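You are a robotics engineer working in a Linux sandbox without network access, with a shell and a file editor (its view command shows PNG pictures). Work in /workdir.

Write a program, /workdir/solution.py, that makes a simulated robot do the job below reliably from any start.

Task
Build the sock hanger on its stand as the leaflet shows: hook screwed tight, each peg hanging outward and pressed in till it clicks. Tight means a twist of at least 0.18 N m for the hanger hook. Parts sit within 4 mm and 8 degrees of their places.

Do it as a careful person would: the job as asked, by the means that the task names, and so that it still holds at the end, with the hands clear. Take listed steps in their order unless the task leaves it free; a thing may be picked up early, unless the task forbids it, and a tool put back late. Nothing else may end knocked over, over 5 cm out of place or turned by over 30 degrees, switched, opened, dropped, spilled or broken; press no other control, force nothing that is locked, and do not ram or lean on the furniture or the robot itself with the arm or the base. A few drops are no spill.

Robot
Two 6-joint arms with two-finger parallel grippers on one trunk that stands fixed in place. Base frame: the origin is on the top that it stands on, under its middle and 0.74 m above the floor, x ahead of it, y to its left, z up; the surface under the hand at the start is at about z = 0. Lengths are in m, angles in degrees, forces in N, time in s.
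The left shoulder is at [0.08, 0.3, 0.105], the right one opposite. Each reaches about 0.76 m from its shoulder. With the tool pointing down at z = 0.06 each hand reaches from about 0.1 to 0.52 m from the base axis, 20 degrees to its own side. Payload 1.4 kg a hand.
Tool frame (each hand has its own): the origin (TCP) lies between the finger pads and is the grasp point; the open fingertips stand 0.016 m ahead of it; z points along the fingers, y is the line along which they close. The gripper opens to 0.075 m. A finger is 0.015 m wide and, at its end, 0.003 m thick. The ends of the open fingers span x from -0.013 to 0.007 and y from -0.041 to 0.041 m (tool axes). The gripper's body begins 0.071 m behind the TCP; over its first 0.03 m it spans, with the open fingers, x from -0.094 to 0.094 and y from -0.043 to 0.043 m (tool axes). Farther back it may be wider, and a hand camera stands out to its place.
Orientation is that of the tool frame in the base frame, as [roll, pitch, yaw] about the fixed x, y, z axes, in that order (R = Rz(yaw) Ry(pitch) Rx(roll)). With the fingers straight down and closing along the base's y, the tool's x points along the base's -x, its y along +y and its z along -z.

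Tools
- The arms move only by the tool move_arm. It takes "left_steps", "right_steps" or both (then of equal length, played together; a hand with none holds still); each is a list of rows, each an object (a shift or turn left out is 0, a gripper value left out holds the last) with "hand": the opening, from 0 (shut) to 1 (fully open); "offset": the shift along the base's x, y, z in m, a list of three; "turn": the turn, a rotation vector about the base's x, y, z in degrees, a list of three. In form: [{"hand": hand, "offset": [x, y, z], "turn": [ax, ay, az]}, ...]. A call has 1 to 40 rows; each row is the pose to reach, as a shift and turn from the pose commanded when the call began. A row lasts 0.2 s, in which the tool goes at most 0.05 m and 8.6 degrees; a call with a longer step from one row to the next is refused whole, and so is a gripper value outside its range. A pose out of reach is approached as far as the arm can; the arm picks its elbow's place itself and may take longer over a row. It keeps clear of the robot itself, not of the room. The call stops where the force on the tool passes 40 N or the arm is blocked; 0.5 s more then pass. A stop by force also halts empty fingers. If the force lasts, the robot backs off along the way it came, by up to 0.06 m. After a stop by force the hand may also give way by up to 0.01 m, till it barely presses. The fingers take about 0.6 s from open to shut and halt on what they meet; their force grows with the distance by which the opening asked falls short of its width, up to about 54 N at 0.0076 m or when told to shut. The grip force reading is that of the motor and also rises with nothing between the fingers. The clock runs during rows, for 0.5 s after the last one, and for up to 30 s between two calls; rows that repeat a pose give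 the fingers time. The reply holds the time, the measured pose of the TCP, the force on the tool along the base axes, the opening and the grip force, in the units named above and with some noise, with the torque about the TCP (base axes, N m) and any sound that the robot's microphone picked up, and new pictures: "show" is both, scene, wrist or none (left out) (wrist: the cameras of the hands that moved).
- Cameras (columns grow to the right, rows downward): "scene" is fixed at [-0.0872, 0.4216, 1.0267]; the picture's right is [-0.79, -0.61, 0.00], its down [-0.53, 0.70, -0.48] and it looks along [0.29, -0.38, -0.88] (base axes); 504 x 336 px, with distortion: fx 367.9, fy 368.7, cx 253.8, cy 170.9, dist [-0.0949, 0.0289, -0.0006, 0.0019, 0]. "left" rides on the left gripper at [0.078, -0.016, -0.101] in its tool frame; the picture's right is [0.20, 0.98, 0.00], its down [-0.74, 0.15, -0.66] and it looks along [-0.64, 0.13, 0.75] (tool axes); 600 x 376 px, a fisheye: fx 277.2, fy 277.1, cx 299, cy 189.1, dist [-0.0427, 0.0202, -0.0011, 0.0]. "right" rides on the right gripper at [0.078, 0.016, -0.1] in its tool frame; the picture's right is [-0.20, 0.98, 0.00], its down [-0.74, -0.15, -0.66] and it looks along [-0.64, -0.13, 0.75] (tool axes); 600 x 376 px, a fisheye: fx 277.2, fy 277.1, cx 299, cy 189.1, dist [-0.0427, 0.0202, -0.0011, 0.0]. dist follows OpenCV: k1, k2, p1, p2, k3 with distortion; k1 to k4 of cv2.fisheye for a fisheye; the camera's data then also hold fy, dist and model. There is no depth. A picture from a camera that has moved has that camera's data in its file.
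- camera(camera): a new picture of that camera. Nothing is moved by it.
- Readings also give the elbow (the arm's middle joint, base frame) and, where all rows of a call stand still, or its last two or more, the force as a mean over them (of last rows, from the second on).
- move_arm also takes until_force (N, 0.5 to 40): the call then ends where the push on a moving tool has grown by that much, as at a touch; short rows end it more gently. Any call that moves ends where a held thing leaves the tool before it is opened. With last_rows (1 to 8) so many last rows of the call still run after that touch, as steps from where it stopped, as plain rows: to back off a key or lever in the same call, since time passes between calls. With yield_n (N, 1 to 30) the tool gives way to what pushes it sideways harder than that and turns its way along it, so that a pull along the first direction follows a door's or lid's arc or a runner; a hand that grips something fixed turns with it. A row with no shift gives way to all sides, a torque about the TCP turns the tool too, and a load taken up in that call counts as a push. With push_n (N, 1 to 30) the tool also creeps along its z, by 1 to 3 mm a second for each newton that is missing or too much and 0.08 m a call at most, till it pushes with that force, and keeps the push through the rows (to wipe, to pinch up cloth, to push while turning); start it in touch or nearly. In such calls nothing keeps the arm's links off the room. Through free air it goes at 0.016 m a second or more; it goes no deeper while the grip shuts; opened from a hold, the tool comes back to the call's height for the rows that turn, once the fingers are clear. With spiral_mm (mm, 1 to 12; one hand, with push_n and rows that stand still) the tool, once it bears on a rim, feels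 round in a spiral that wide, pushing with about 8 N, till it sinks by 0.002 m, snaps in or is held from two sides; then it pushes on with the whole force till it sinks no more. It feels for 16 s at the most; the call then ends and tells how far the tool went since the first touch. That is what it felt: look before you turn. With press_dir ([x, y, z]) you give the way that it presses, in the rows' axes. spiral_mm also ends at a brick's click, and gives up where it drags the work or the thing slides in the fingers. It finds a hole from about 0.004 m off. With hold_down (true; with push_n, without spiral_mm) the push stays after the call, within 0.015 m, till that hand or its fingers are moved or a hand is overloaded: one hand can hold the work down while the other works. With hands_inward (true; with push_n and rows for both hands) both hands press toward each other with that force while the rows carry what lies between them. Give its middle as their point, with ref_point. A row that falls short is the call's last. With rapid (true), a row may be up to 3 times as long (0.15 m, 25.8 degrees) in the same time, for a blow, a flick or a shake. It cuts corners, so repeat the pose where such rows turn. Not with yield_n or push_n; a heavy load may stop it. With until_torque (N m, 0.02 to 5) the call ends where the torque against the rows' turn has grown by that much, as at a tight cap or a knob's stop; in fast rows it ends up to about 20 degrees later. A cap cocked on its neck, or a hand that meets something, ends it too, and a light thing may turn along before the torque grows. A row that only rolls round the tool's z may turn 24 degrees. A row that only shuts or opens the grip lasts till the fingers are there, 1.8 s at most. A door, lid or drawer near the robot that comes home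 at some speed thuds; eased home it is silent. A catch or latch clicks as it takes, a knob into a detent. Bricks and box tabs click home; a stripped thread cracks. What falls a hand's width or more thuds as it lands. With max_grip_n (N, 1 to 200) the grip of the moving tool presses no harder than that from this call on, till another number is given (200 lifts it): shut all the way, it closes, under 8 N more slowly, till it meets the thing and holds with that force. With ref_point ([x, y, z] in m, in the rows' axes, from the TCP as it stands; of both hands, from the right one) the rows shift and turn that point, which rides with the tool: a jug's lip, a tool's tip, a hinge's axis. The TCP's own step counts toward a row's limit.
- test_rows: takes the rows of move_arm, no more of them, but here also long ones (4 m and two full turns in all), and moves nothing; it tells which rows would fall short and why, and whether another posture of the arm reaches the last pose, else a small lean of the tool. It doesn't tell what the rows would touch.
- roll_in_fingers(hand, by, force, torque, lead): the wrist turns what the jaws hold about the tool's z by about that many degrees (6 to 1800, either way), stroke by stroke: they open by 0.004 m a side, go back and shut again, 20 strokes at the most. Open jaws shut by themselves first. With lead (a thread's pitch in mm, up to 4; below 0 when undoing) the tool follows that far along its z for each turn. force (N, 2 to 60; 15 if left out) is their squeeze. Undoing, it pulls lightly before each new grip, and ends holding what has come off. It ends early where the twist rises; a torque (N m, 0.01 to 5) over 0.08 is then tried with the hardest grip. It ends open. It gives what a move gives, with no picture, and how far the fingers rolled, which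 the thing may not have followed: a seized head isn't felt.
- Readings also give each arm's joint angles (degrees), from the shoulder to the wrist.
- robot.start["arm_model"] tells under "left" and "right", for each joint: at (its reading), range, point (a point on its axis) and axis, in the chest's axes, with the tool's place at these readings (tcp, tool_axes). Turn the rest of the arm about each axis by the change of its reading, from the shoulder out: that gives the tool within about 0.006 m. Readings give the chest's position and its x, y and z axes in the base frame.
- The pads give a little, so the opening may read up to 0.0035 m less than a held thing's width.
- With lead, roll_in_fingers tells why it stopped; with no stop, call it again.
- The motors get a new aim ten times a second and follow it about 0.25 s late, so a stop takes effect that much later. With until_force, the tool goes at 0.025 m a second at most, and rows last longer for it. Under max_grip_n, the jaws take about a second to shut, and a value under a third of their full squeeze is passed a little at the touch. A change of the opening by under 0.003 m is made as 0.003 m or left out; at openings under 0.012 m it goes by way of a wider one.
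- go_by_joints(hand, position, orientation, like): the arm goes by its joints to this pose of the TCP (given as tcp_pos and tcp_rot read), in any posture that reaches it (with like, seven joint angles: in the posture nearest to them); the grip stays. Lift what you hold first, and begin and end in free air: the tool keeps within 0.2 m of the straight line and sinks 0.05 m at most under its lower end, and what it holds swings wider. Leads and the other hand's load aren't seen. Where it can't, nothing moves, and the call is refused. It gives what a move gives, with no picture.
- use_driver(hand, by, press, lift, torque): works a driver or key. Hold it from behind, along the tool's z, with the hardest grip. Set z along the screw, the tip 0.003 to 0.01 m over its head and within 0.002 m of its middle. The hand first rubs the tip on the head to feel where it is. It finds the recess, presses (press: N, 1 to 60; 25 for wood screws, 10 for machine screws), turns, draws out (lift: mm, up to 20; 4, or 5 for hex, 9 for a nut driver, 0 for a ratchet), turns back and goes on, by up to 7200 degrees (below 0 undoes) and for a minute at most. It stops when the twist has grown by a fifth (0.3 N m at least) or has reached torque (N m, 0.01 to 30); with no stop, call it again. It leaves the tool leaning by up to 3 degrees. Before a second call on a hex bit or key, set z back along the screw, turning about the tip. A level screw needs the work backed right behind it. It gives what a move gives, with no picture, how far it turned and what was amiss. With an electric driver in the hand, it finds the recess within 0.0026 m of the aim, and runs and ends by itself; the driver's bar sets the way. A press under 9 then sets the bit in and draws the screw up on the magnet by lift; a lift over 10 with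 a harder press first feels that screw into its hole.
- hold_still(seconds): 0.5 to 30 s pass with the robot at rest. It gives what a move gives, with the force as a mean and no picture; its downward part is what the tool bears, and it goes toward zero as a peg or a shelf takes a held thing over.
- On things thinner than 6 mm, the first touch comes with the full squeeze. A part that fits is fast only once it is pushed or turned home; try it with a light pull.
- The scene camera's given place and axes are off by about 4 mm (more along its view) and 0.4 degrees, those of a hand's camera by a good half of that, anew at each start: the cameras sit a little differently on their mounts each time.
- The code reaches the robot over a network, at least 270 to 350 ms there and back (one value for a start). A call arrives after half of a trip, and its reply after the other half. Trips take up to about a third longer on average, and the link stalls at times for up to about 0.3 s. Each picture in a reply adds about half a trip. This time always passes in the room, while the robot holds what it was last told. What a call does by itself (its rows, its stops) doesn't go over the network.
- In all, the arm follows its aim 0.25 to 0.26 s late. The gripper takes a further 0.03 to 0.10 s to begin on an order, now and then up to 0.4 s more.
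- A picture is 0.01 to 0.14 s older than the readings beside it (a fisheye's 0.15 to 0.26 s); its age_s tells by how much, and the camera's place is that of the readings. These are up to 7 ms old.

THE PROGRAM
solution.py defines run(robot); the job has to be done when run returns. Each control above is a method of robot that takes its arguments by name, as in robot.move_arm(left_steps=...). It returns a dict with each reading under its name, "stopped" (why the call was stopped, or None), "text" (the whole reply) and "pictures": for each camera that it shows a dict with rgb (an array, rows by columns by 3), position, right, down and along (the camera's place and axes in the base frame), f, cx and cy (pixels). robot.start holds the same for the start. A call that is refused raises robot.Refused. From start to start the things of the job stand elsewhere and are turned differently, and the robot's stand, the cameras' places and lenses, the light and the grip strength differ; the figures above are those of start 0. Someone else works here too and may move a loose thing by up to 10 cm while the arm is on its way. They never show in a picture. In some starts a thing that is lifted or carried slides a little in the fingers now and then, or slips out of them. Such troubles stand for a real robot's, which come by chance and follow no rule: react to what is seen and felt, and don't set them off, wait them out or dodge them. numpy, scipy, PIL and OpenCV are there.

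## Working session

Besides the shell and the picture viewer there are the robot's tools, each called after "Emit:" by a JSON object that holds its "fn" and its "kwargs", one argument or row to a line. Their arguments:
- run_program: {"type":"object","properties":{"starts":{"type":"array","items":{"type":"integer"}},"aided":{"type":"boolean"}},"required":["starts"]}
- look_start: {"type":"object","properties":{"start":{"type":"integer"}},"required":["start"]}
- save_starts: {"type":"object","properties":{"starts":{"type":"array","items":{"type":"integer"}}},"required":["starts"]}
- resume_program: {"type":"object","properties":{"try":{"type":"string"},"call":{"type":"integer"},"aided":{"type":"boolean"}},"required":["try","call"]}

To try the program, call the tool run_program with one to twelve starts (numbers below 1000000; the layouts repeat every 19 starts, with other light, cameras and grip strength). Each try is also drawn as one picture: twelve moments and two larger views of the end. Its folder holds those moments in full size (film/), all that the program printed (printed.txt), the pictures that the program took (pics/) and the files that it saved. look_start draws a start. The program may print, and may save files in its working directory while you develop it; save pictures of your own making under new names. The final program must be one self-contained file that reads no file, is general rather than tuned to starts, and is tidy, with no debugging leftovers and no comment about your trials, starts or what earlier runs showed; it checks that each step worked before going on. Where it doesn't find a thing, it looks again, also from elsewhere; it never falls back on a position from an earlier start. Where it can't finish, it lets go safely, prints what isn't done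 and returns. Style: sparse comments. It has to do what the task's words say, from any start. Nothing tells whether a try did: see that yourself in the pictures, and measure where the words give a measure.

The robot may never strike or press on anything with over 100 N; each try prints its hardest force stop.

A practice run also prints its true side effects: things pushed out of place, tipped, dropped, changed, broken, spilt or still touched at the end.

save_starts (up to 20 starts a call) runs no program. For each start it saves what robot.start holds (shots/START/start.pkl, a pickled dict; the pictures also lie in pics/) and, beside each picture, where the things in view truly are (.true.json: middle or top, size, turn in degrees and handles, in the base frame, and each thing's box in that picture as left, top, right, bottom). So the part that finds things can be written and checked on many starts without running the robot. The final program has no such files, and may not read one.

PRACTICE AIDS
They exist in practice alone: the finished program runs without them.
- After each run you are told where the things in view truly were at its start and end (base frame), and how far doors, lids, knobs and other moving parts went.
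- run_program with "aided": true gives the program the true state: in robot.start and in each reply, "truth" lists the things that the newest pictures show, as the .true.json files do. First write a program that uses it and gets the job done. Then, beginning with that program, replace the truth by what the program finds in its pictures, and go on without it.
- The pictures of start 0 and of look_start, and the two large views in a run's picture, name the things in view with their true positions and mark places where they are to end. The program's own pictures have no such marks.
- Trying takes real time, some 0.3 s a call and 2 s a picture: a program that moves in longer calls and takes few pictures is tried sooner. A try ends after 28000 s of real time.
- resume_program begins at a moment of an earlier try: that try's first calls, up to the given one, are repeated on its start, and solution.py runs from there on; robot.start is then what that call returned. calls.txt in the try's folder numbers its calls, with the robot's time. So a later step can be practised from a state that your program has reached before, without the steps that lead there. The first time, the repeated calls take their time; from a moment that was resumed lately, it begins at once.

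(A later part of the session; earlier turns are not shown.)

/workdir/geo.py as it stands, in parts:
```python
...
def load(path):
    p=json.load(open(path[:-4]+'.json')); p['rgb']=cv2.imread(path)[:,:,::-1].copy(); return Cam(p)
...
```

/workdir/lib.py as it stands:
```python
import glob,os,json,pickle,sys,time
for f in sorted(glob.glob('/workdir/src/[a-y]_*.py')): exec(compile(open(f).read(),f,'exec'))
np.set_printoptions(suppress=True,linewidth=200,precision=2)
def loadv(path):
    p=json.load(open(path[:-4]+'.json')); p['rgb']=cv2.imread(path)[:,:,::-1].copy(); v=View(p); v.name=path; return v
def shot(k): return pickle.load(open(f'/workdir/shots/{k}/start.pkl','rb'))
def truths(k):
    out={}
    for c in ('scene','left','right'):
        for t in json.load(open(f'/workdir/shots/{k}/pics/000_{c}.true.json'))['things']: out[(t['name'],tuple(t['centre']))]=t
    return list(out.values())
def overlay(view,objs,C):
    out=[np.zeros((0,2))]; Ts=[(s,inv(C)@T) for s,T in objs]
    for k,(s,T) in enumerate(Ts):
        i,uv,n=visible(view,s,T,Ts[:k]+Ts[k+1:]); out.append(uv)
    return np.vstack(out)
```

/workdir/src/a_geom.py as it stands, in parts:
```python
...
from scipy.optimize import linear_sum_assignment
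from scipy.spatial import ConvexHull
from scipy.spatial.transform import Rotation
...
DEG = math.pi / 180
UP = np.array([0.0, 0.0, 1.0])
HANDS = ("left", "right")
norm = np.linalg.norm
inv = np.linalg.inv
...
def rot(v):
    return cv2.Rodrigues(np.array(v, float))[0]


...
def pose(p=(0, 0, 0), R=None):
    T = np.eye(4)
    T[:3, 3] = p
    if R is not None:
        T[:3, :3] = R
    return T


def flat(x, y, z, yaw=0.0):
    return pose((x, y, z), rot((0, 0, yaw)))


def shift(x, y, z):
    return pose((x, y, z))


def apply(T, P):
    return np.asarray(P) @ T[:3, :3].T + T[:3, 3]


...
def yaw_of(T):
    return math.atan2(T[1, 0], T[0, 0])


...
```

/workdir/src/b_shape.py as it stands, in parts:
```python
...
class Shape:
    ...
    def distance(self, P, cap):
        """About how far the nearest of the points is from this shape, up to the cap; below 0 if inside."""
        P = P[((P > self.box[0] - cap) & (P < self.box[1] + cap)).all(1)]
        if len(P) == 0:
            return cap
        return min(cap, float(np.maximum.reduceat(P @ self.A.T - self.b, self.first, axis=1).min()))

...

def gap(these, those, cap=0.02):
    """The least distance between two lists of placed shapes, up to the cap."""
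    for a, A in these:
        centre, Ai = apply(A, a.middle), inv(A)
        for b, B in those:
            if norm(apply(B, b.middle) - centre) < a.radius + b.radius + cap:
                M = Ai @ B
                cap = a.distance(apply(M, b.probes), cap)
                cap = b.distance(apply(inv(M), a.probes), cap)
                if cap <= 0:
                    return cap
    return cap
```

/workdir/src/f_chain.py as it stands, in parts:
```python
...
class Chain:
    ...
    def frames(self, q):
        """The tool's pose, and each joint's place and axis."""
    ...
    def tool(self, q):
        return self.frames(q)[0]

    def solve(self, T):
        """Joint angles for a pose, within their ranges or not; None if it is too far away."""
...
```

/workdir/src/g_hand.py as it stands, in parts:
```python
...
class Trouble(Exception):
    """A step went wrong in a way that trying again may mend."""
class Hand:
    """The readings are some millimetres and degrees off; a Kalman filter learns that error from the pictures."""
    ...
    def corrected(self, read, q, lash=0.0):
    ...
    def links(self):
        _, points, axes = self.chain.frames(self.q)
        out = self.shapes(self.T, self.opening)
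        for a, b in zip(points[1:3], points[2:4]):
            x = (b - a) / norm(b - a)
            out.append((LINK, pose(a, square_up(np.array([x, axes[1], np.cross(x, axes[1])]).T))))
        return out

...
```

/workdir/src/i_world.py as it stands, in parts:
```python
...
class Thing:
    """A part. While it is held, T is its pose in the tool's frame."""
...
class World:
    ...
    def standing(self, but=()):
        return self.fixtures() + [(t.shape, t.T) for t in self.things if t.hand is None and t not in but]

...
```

View /workdir/v/a.png

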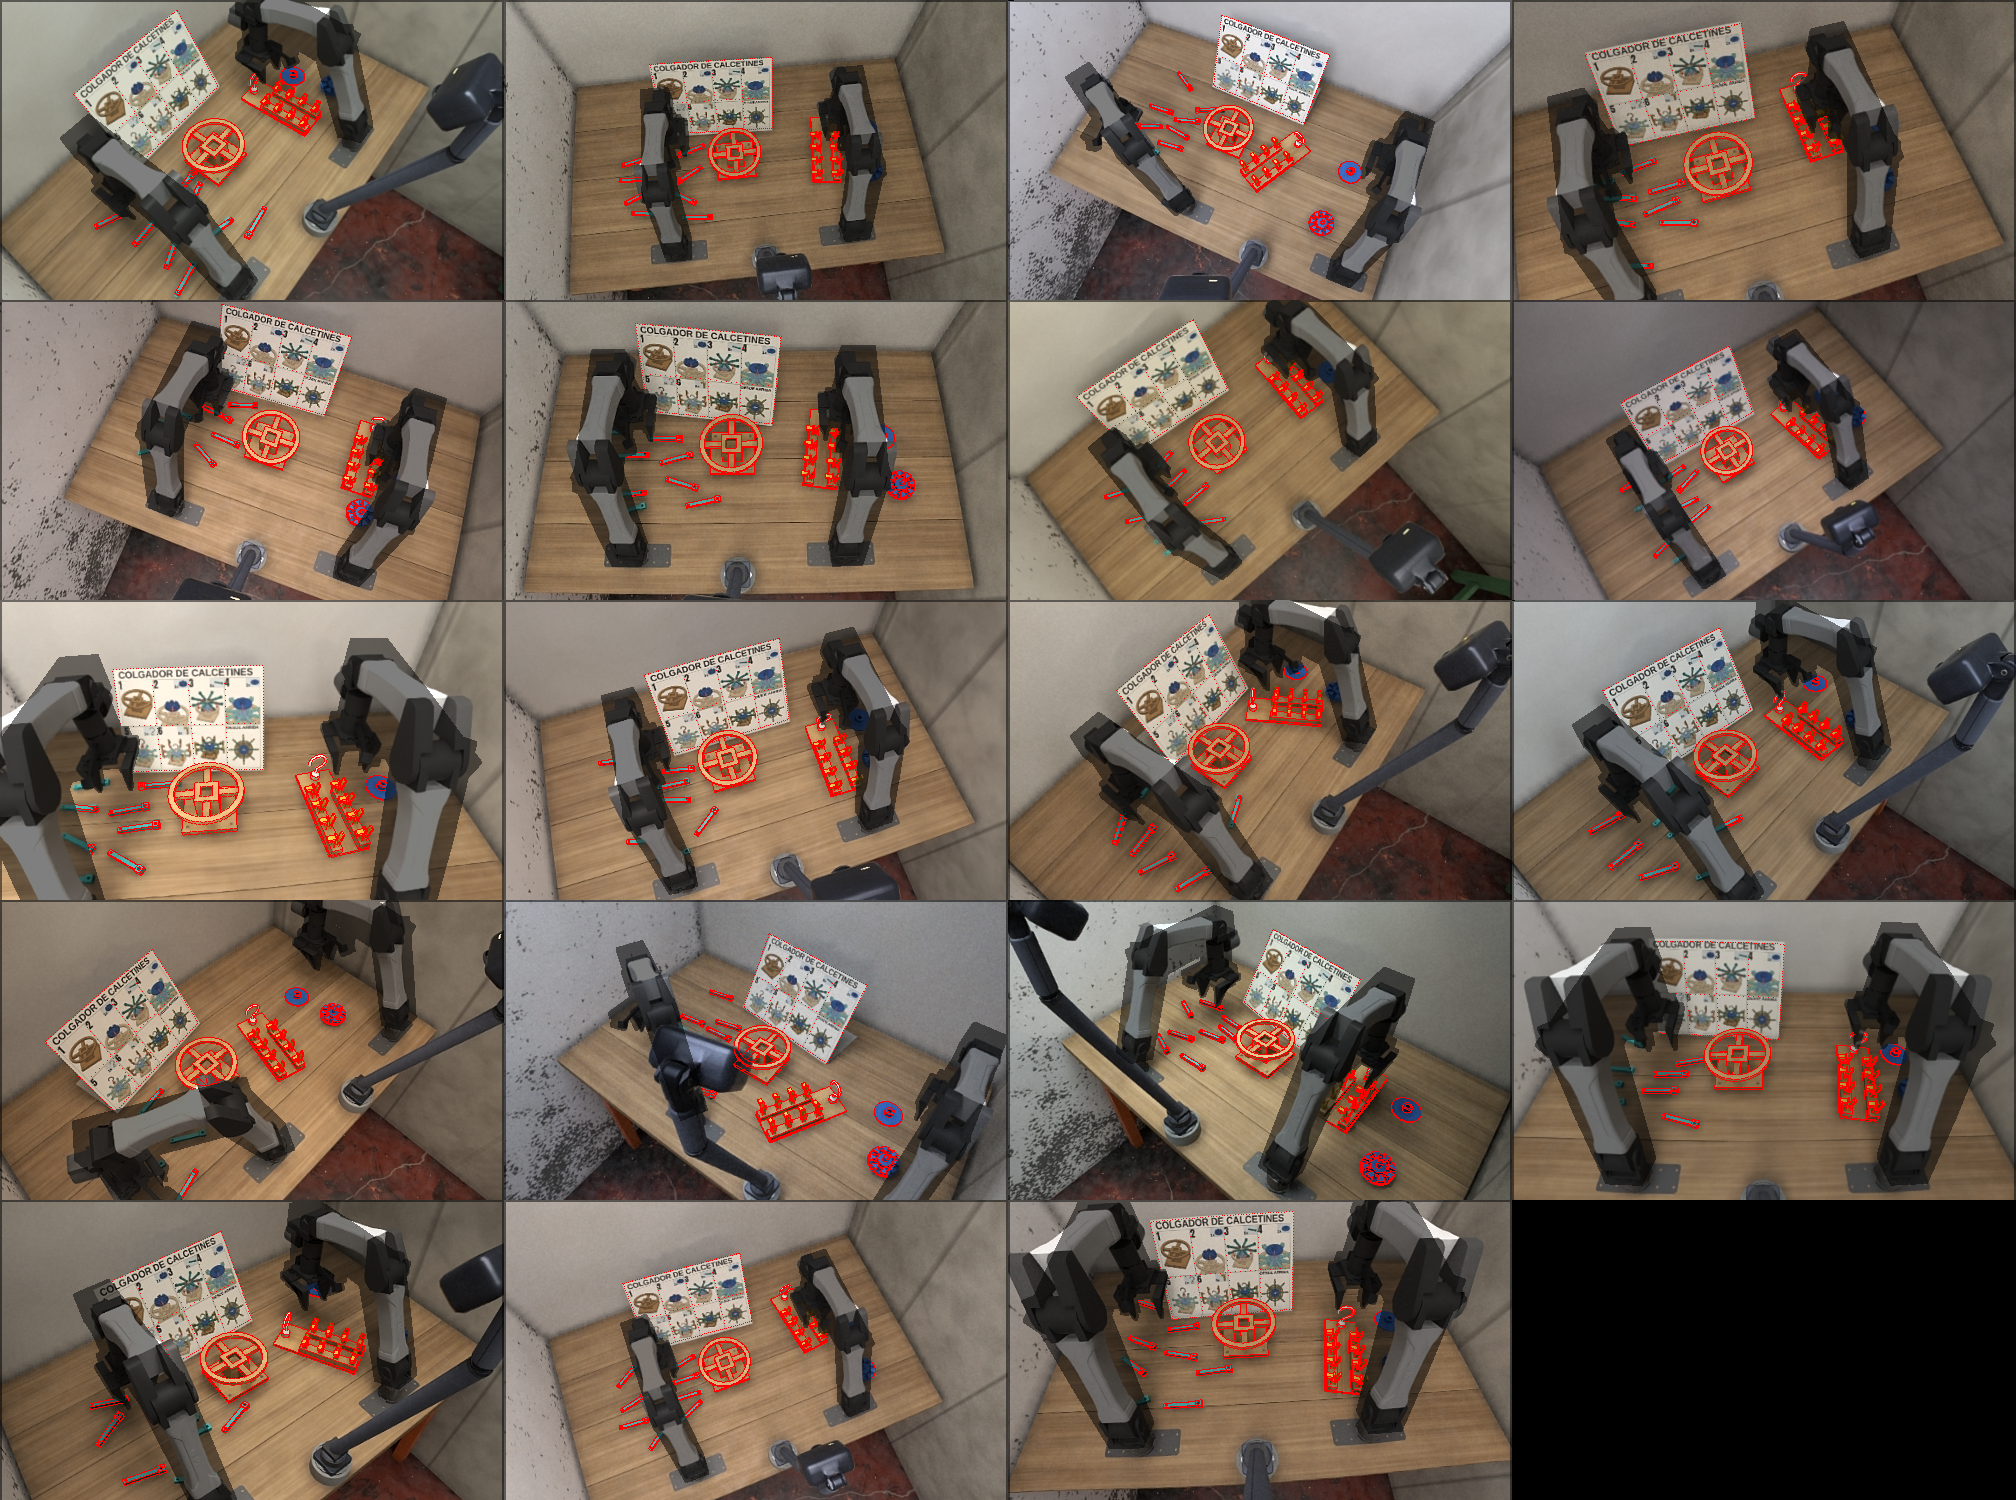

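```bash
cd /workdir && python3 - <<'E'
s=open('src/b_shape.py').read()
i=s.index('def gap(')
s=s[:i]+'''class Obstacles:
    def __init__(self, placed):
        self.placed = list(placed)
        self.centres = np.array([apply(T, s.middle) for s, T in self.placed]).reshape(-1, 3)
        self.radii = np.array([s.radius for s, _ in self.placed])

    def gap(self, placed, cap=0.02, enough=0.0):
        """The least distance of some placed shapes from these, up to the cap."""
        for a, A in placed:
            for k in np.flatnonzero(norm(self.centres - apply(A, a.middle), axis=1) < self.radii + a.radius + cap):
                b, B = self.placed[k]
                M = inv(A) @ B
                cap = b.distance(apply(inv(M), a.probes), a.distance(apply(M, b.probes), cap))
                if cap <= enough:
                    return cap
        return cap


def lowest(placed):
    return min((s.probes @ T[2, :3]).min() + T[2, 3] for s, T in placed)
'''
open('src/b_shape.py','w').write(s)
s=open('src/a_geom.py').read()
s=s.replace("from scipy.spatial import","from scipy.sparse.csgraph import dijkstra\nfrom scipy.spatial import")
s=s.replace('''def apply(''','''def raised(T, dz):
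    return shift(0, 0, dz) @ T


def apply(''')
open('src/a_geom.py','w').write(s)
E
cat > src/j_plan.py <<'E'


# ---------------------------------------------------------------- planning

def obstacles(world, hand, but=(), other=True):
    placed = world.standing(but) + [(MAST, np.eye(4))]
    for h in world.hands:
        placed.append((POST, pose((*h.chain.base[:2], 0))))
        if other and h is not hand:
            placed += h.links()
    return Obstacles(placed)


def strain(hand, T, opening, around, rise):
    """The cost of working at T and of rising straight from it; None if the arm can't or the hand would touch."""
    room = hand.room(T)
    if room < 4 * DEG:
        return None
    room = min(room, hand.room(raised(T, rise)))
    if room < 2 * DEG or lowest(hand.shapes(T, opening)[2:]) < 0.008:
        return None
    gap = 0.012
    for dz in (0, rise / 2, rise):
        shapes = hand.shapes(raised(T, dz), opening)
        gap = min(around.gap(shapes[2:], gap + 0.003, 0.005) - 0.003, around.gap(shapes[:2], gap - 0.005, 0.0005) + 0.005)
        if gap < 0.0056:
            return None
    return 1.5 * max(0, 1 - room / (12 * DEG)) + 2 * (1 - gap / 0.012)


def lifted(hand, q, dz):
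    """Joint angles that hold the tool higher, leaning it outward as far as that takes."""
    T, _, axes = hand.chain.frames(q)
    for lean in range(0, 61, 10):
        up = hand.chain.solve(pose(T[:3, 3] + dz * UP, rot(-axes[1] * lean * DEG) @ T[:3, :3]))
        if hand.chain.room(up) > 2 * DEG:
            return up
    return None


def route(hand, goal, around, opening, margin=0.022):
    """Joint angles to pass through from where the hand is to the goal, keeping clear of everything."""
    def where(q):
        return hand.corrected(hand.chain.tool(q), q)[0]

    def clearance(T, need):
        shapes = hand.shapes(T, opening) + ([(hand.thing.shape, T @ hand.thing.T)] if hand.thing else [])
        return min(lowest(shapes), around.gap(shapes, need + 0.001, need - 0.001))

    def size(d):
        return norm(d * [0.4, 0.4, 0.35, 0.2, 0.2, 0.12], axis=-1)

    def passable(q):
        T = where(q)
        need = min([margin] + [gap - 0.002 + 0.25 * norm(T[:3, 3] - E[:3, 3]) for E, gap in ends])
        return clearance(T, need) >= need

    def free(a, b):
        n = int(size(b - a) / 0.015) + 2
        return all(passable(a + (b - a) * k / n) for k in sorted(range(1, n), key=lambda k: -(k & -k)))

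    nodes = [np.clip(hand.q, hand.chain.lo, hand.chain.hi), goal]
    ends = []
    for T in map(where, nodes):
        shapes = hand.shapes(T, opening) + ([(hand.thing.shape, T @ hand.thing.T)] if hand.thing else [])
        ends.append((T, min(lowest(shapes), around.gap(shapes, margin, -1))))
    checked = {}
    for batch in range(8):
        if batch == 0:
            more = [lifted(hand, nodes[0] + s * (goal - nodes[0]), dz) for s in (0, 0.5, 1) for dz in (0.03, 0.07, 0.12, 0.18)]
        else:
            more = [lifted(hand, nodes[0] + RANDOM.choice([0, 1, RANDOM.random()]) * (goal - nodes[0])
                           + RANDOM.standard_normal(6) * RANDOM.uniform(3, 15) * DEG, RANDOM.uniform(0, 0.16)) for _ in range(20)]
        nodes += [q for q in more if q is not None and passable(q)]
        Q = np.array(nodes)
        cost = size(Q[:, None] - Q[None]) + 0.01
        for (i, j), ok in checked.items():
            cost[i, j] = cost[j, i] = cost[i, j] * ok
        for _ in range(60):
            length, before = dijkstra(cost, indices=0, return_predecessors=True)
            if np.isinf(length[1]):
                break
            path = [1]
            while path[-1]:
                path.append(before[path[-1]])
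            for i, j in (sorted(pair) for pair in zip(path, path[1:])):
                if (i, j) not in checked:
                    checked[i, j] = free(nodes[i], nodes[j])
                if not checked[i, j]:
                    cost[i, j] = cost[j, i] = 0
                    break
            else:
                return [nodes[i] for i in path[::-1]]
    raise Trouble("no free way for the arm")
E
cat > t15.py <<'E'
from lib import *
class R: pass
FIX=pickle.load(open('fix.pkl','rb'))
def setup(k):
    r=R(); r.start=shot(k); H=[Hand(r,h) for h in HANDS]; w=World(H); w.stand,w.leaflet=FIX[k]
    for t in truths(k):
        T=flat(*t['centre'][:2],0,t['yaw']*DEG)
        if t['name']=='hanger arm': w.things.append(Thing(ARMS,T@shift(-.0458,0,0)))
        if t['name']=='hanger hub': w.things.append(Thing(HUBS,T))
        if t['name']=='hub cover': w.things.append(Thing(COVERS,T))
        if t['name']=='hanger hook': w.rack=raised(T,.008)@inv(HOOK_ON_RACK)
    w.things += [Thing(PEGS, w.rack @ L) for L in PEGS_IN_RACK] + [Thing(HOOKS, w.rack @ HOOK_ON_RACK)]
    return w
def table(w,th,poses,rise):
    out=np.full((len(poses),2,len(th.kind.grasps)),np.inf)
    for a,h in enumerate(w.hands):
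        ar=obstacles(w,h,[th],False)
        for i,P in enumerate(poses):
            if norm(P[:2,3]-h.chain.base[:2])>.72: continue
            for j,g in enumerate(th.kind.grasps):
                c=strain(h,P@g.T,g.open,ar,rise)
                if c is not None: out[i,a,j]=c
    return out
def best(w,kind,goals,r1,r2):
    ths=w.of(kind); pl=table(w,ths[0],goals,r2); gc=np.array([g.cost for g in kind.grasps])
    pk=np.concatenate([table(w,t,[t.T],r1) for t in ths])
    tot=(pk[:,None]+pl[None]+gc).reshape(len(ths),len(goals),-1); C=np.minimum(tot.min(2),99)
    i,j=linear_sum_assignment(C)
    s=[]
    for a,b in sorted(zip(i,j),key=lambda x:x[1]):
        m=tot[a,b].argmin(); g=kind.grasps[m%len(gc)]
        s.append('%s%.0f/%d/%d:%.1f'%('LR'[m//len(gc)],g.name[0][0],g.name[1] if kind in(ARMS,PEGS,HOOKS) else 0,g.name[2],C[a,b]) if C[a,b]<99 else 'NONE(pick %d place %d)'%(np.isfinite(pk[a]).sum(),np.isfinite(pl[b]).sum()))
    print('  ',kind.name,' '.join(s),flush=True)
    for a,b in zip(i,j): ths[a].T=goals[b]; ths[a].built=True
if __name__=='__main__':
  for k in map(int,sys.argv[1:]):
    t=time.time(); w=setup(k); S=w.stand; print(k,S[:2,3],(w.leaflet[:2,3]-S[:2,3])*1000,yaw_of(w.rack)/DEG)
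    best(w,HUBS,[S@flat(0,0,.07,a*90*DEG) for a in range(4)],.03,.025)
    best(w,ARMS,[S@flat(0,0,.09,a*45*DEG)@shift(.03,0,0) for a in range(8)],.03,.018)
    best(w,COVERS,[S@flat(0,0,.102,a*45*DEG) for a in range(8)],.03,.038)
    best(w,HOOKS,[S@flat(0,0,.12,a*30*DEG) for a in range(12)],.03,.02)
    best(w,PEGS,[S@flat(0,0,.1045,a*45*DEG)@shift(.1205,0,0) for a in range(8)],.028,.016)
    print('  ',round(time.time()-t))
E
export OMP_NUM_THREADS=1 OPENBLAS_NUM_THREADS=1; (timeout 550 python3 t15.py 0 2 9 12 5 > o1.txt &  timeout 550 python3 t15.py 1 13 18 10 7 > o2.txt; wait); cat o1.txt o2.txt
```

```text
0 [0.38 0.02] [188.64 -29.03] -89.0
   hub R0/0/25:0.0
   arm L38/0/20:0.0 L38/0/30:1.4 L38/180/20:0.9 L38/180/20:0.9 R38/180/20:0.9 R38/180/20:0.9 L38/0/30:0.5 L38/0/20:0.0
   cover R0/0/25:0.2
   hook R-6/180/30:1.0
   peg NONE(pick 34 place 0) NONE(pick 30 place 4) NONE(pick 36 place 23) NONE(pick 32 place 26) R3/180/15:0.6 R3/180/15:0.6 R3/180/15:0.6 R21/90/25:1.5
   9
2 [0.38 0.26] [182.38 -39.55] -119.0
   hub L0/0/25:0.0
   arm L38/0/20:0.0 L38/0/0:3.1 L38/180/20:1.6 L38/180/30:1.4 L38/180/20:0.9 L38/180/20:0.9 L38/180/0:2.1 L38/0/40:1.2
   cover L0/0/45:1.3
   hook NONE(pick 4 place 4)
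   peg NONE(pick 31 place 0) NONE(pick 40 place 5) L3/180/5:1.8 L3/180/15:0.6 L17/180/15:0.9 L3/180/15:0.8 L21/90/15:1.0 L21/90/35:2.0
   8
9 [0.38 0.07] [111.65 -42.98] -92.0
   hub R0/0/25:0.0
   arm L38/0/20:0.0 NONE(pick 0 place 24) L38/180/20:0.9 L38/180/20:0.9 L38/180/20:0.9 L38/0/0:3.1 L38/0/20:0.0 L38/0/20:0.1
   cover R0/0/25:0.2
   hook R-8/180/40:1.3
   peg NONE(pick 35 place 1) NONE(pick 31 place 5) NONE(pick 28 place 23) NONE(pick 34 place 26) R17/180/25:1.1 R3/180/15:0.6 R3/180/15:0.7 R21/90/25:1.5
   10
12 [0.38 0.28] [155.98  86.14] -104.0
   hub L0/0/25:0.0
   arm L38/0/20:0.0 L38/0/0:3.0 L38/180/20:1.8 L38/180/20:0.9 L38/180/20:0.9 L38/180/20:0.9 L38/180/0:2.0 NONE(pick 9 place 14)
   cover L0/0/35:0.9
   hook L6/0/30:0.6
   peg NONE(pick 37 place 0) NONE(pick 33 place 5) L3/0/5:1.7 L3/180/5:1.4 L3/180/5:1.7 L21/90/15:1.0 L21/90/15:1.0 L21/90/25:1.9
   9
5 [0.39 0.02] [133.01  80.33] -98.0
   hub R0/0/25:0.0
   arm L38/0/20:0.4 L38/0/30:1.6 L38/180/20:0.9 L38/180/20:0.9 L38/180/20:0.9 R38/180/20:0.9 L38/0/30:0.5 L38/0/20:0.2
   cover R0/0/25:0.2
   hook NONE(pick 0 place 5)
   peg NONE(pick 34 place 0) NONE(pick 35 place 3) NONE(pick 33 place 23) NONE(pick 34 place 26) R3/180/15:0.6 R3/180/15:0.6 R3/180/15:0.7 R21/90/25:1.5
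   9
1 [0.39 0.08] [131.4   55.04] -97.0
   hub R0/0/25:0.0
   arm L38/0/20:0.0 L38/0/30:0.5 L38/180/20:0.9 L38/180/20:0.9 L38/180/20:0.9 L38/0/20:1.6 L38/0/20:0.4 L38/0/20:0.0
   cover R0/0/25:0.4
   hook NONE(pick 0 place 4)
   peg NONE(pick 34 place 0) NONE(pick 35 place 4) NONE(pick 32 place 25) NONE(pick 34 place 24) R3/180/25:1.2 R3/180/15:0.6 R21/90/15:1.0 R21/90/25:1.5
   8
13 [0.37 0.26] [162.65  20.61] -119.99999999999999
   hub L0/0/35:0.5
   arm NONE(pick 0 place 13) L38/0/10:1.7 L38/180/10:1.7 L38/180/20:0.9 L38/180/20:0.9 L38/180/20:0.9 L38/180/0:2.4 L38/0/20:0.6
   cover L0/0/45:1.3
   hook L6/0/30:0.9
   peg NONE(pick 44 place 0) NONE(pick 48 place 5) L3/0/5:1.6 L3/180/15:0.6 L3/180/15:0.9 L3/180/15:0.6 L21/90/15:1.0 L21/90/35:2.0
   8
18 [0.38 0.02] [113.05  40.54] -101.0
   hub R0/0/25:0.0
   arm L38/0/20:0.0 NONE(pick 0 place 19) L38/0/-10:4.0 L38/180/20:0.9 L38/180/20:0.9 R38/180/40:2.0 L38/0/40:1.0 L38/0/20:0.0
   cover R0/0/25:0.2
   hook R-6/180/30:0.0
   peg NONE(pick 33 place 0) NONE(pick 34 place 4) NONE(pick 30 place 23) NONE(pick 25 place 26) R3/180/15:0.6 R3/180/15:0.6 R3/180/15:0.6 R21/90/25:1.5
   10
10 [0.39 0.01] [ 131.41 -111.72] -60.99999999999999
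   hub R0/0/25:0.0
   arm L38/0/30:0.5 L38/0/30:1.7 L38/180/20:0.9 L38/180/20:0.9 L38/180/20:0.9 R38/180/10:1.4 L38/0/30:0.5 L38/0/20:0.5
   cover R0/0/25:0.2
   hook R6/0/30:0.1
   peg NONE(pick 27 place 0) NONE(pick 27 place 3) NONE(pick 28 place 22) NONE(pick 31 place 24) R3/180/15:0.6 R3/180/15:0.7 R21/90/15:1.0 R21/90/25:1.5
   9
7 [0.4  0.02] [124.48  23.58] -80.0
   hub R0/0/25:0.0
   arm L38/0/30:0.5 L38/0/40:2.1 L38/180/20:0.9 L38/180/20:1.9 L38/180/20:0.9 R38/180/30:1.4 L38/0/30:0.5 L38/0/30:0.6
   cover R0/0/25:0.2
   hook R6/0/30:0.8
   peg NONE(pick 33 place 0) NONE(pick 30 place 3) NONE(pick 31 place 22) NONE(pick 27 place 24) R3/180/15:0.6 R3/180/15:0.6 R3/180/15:0.8 R21/90/25:1.5
   9
```

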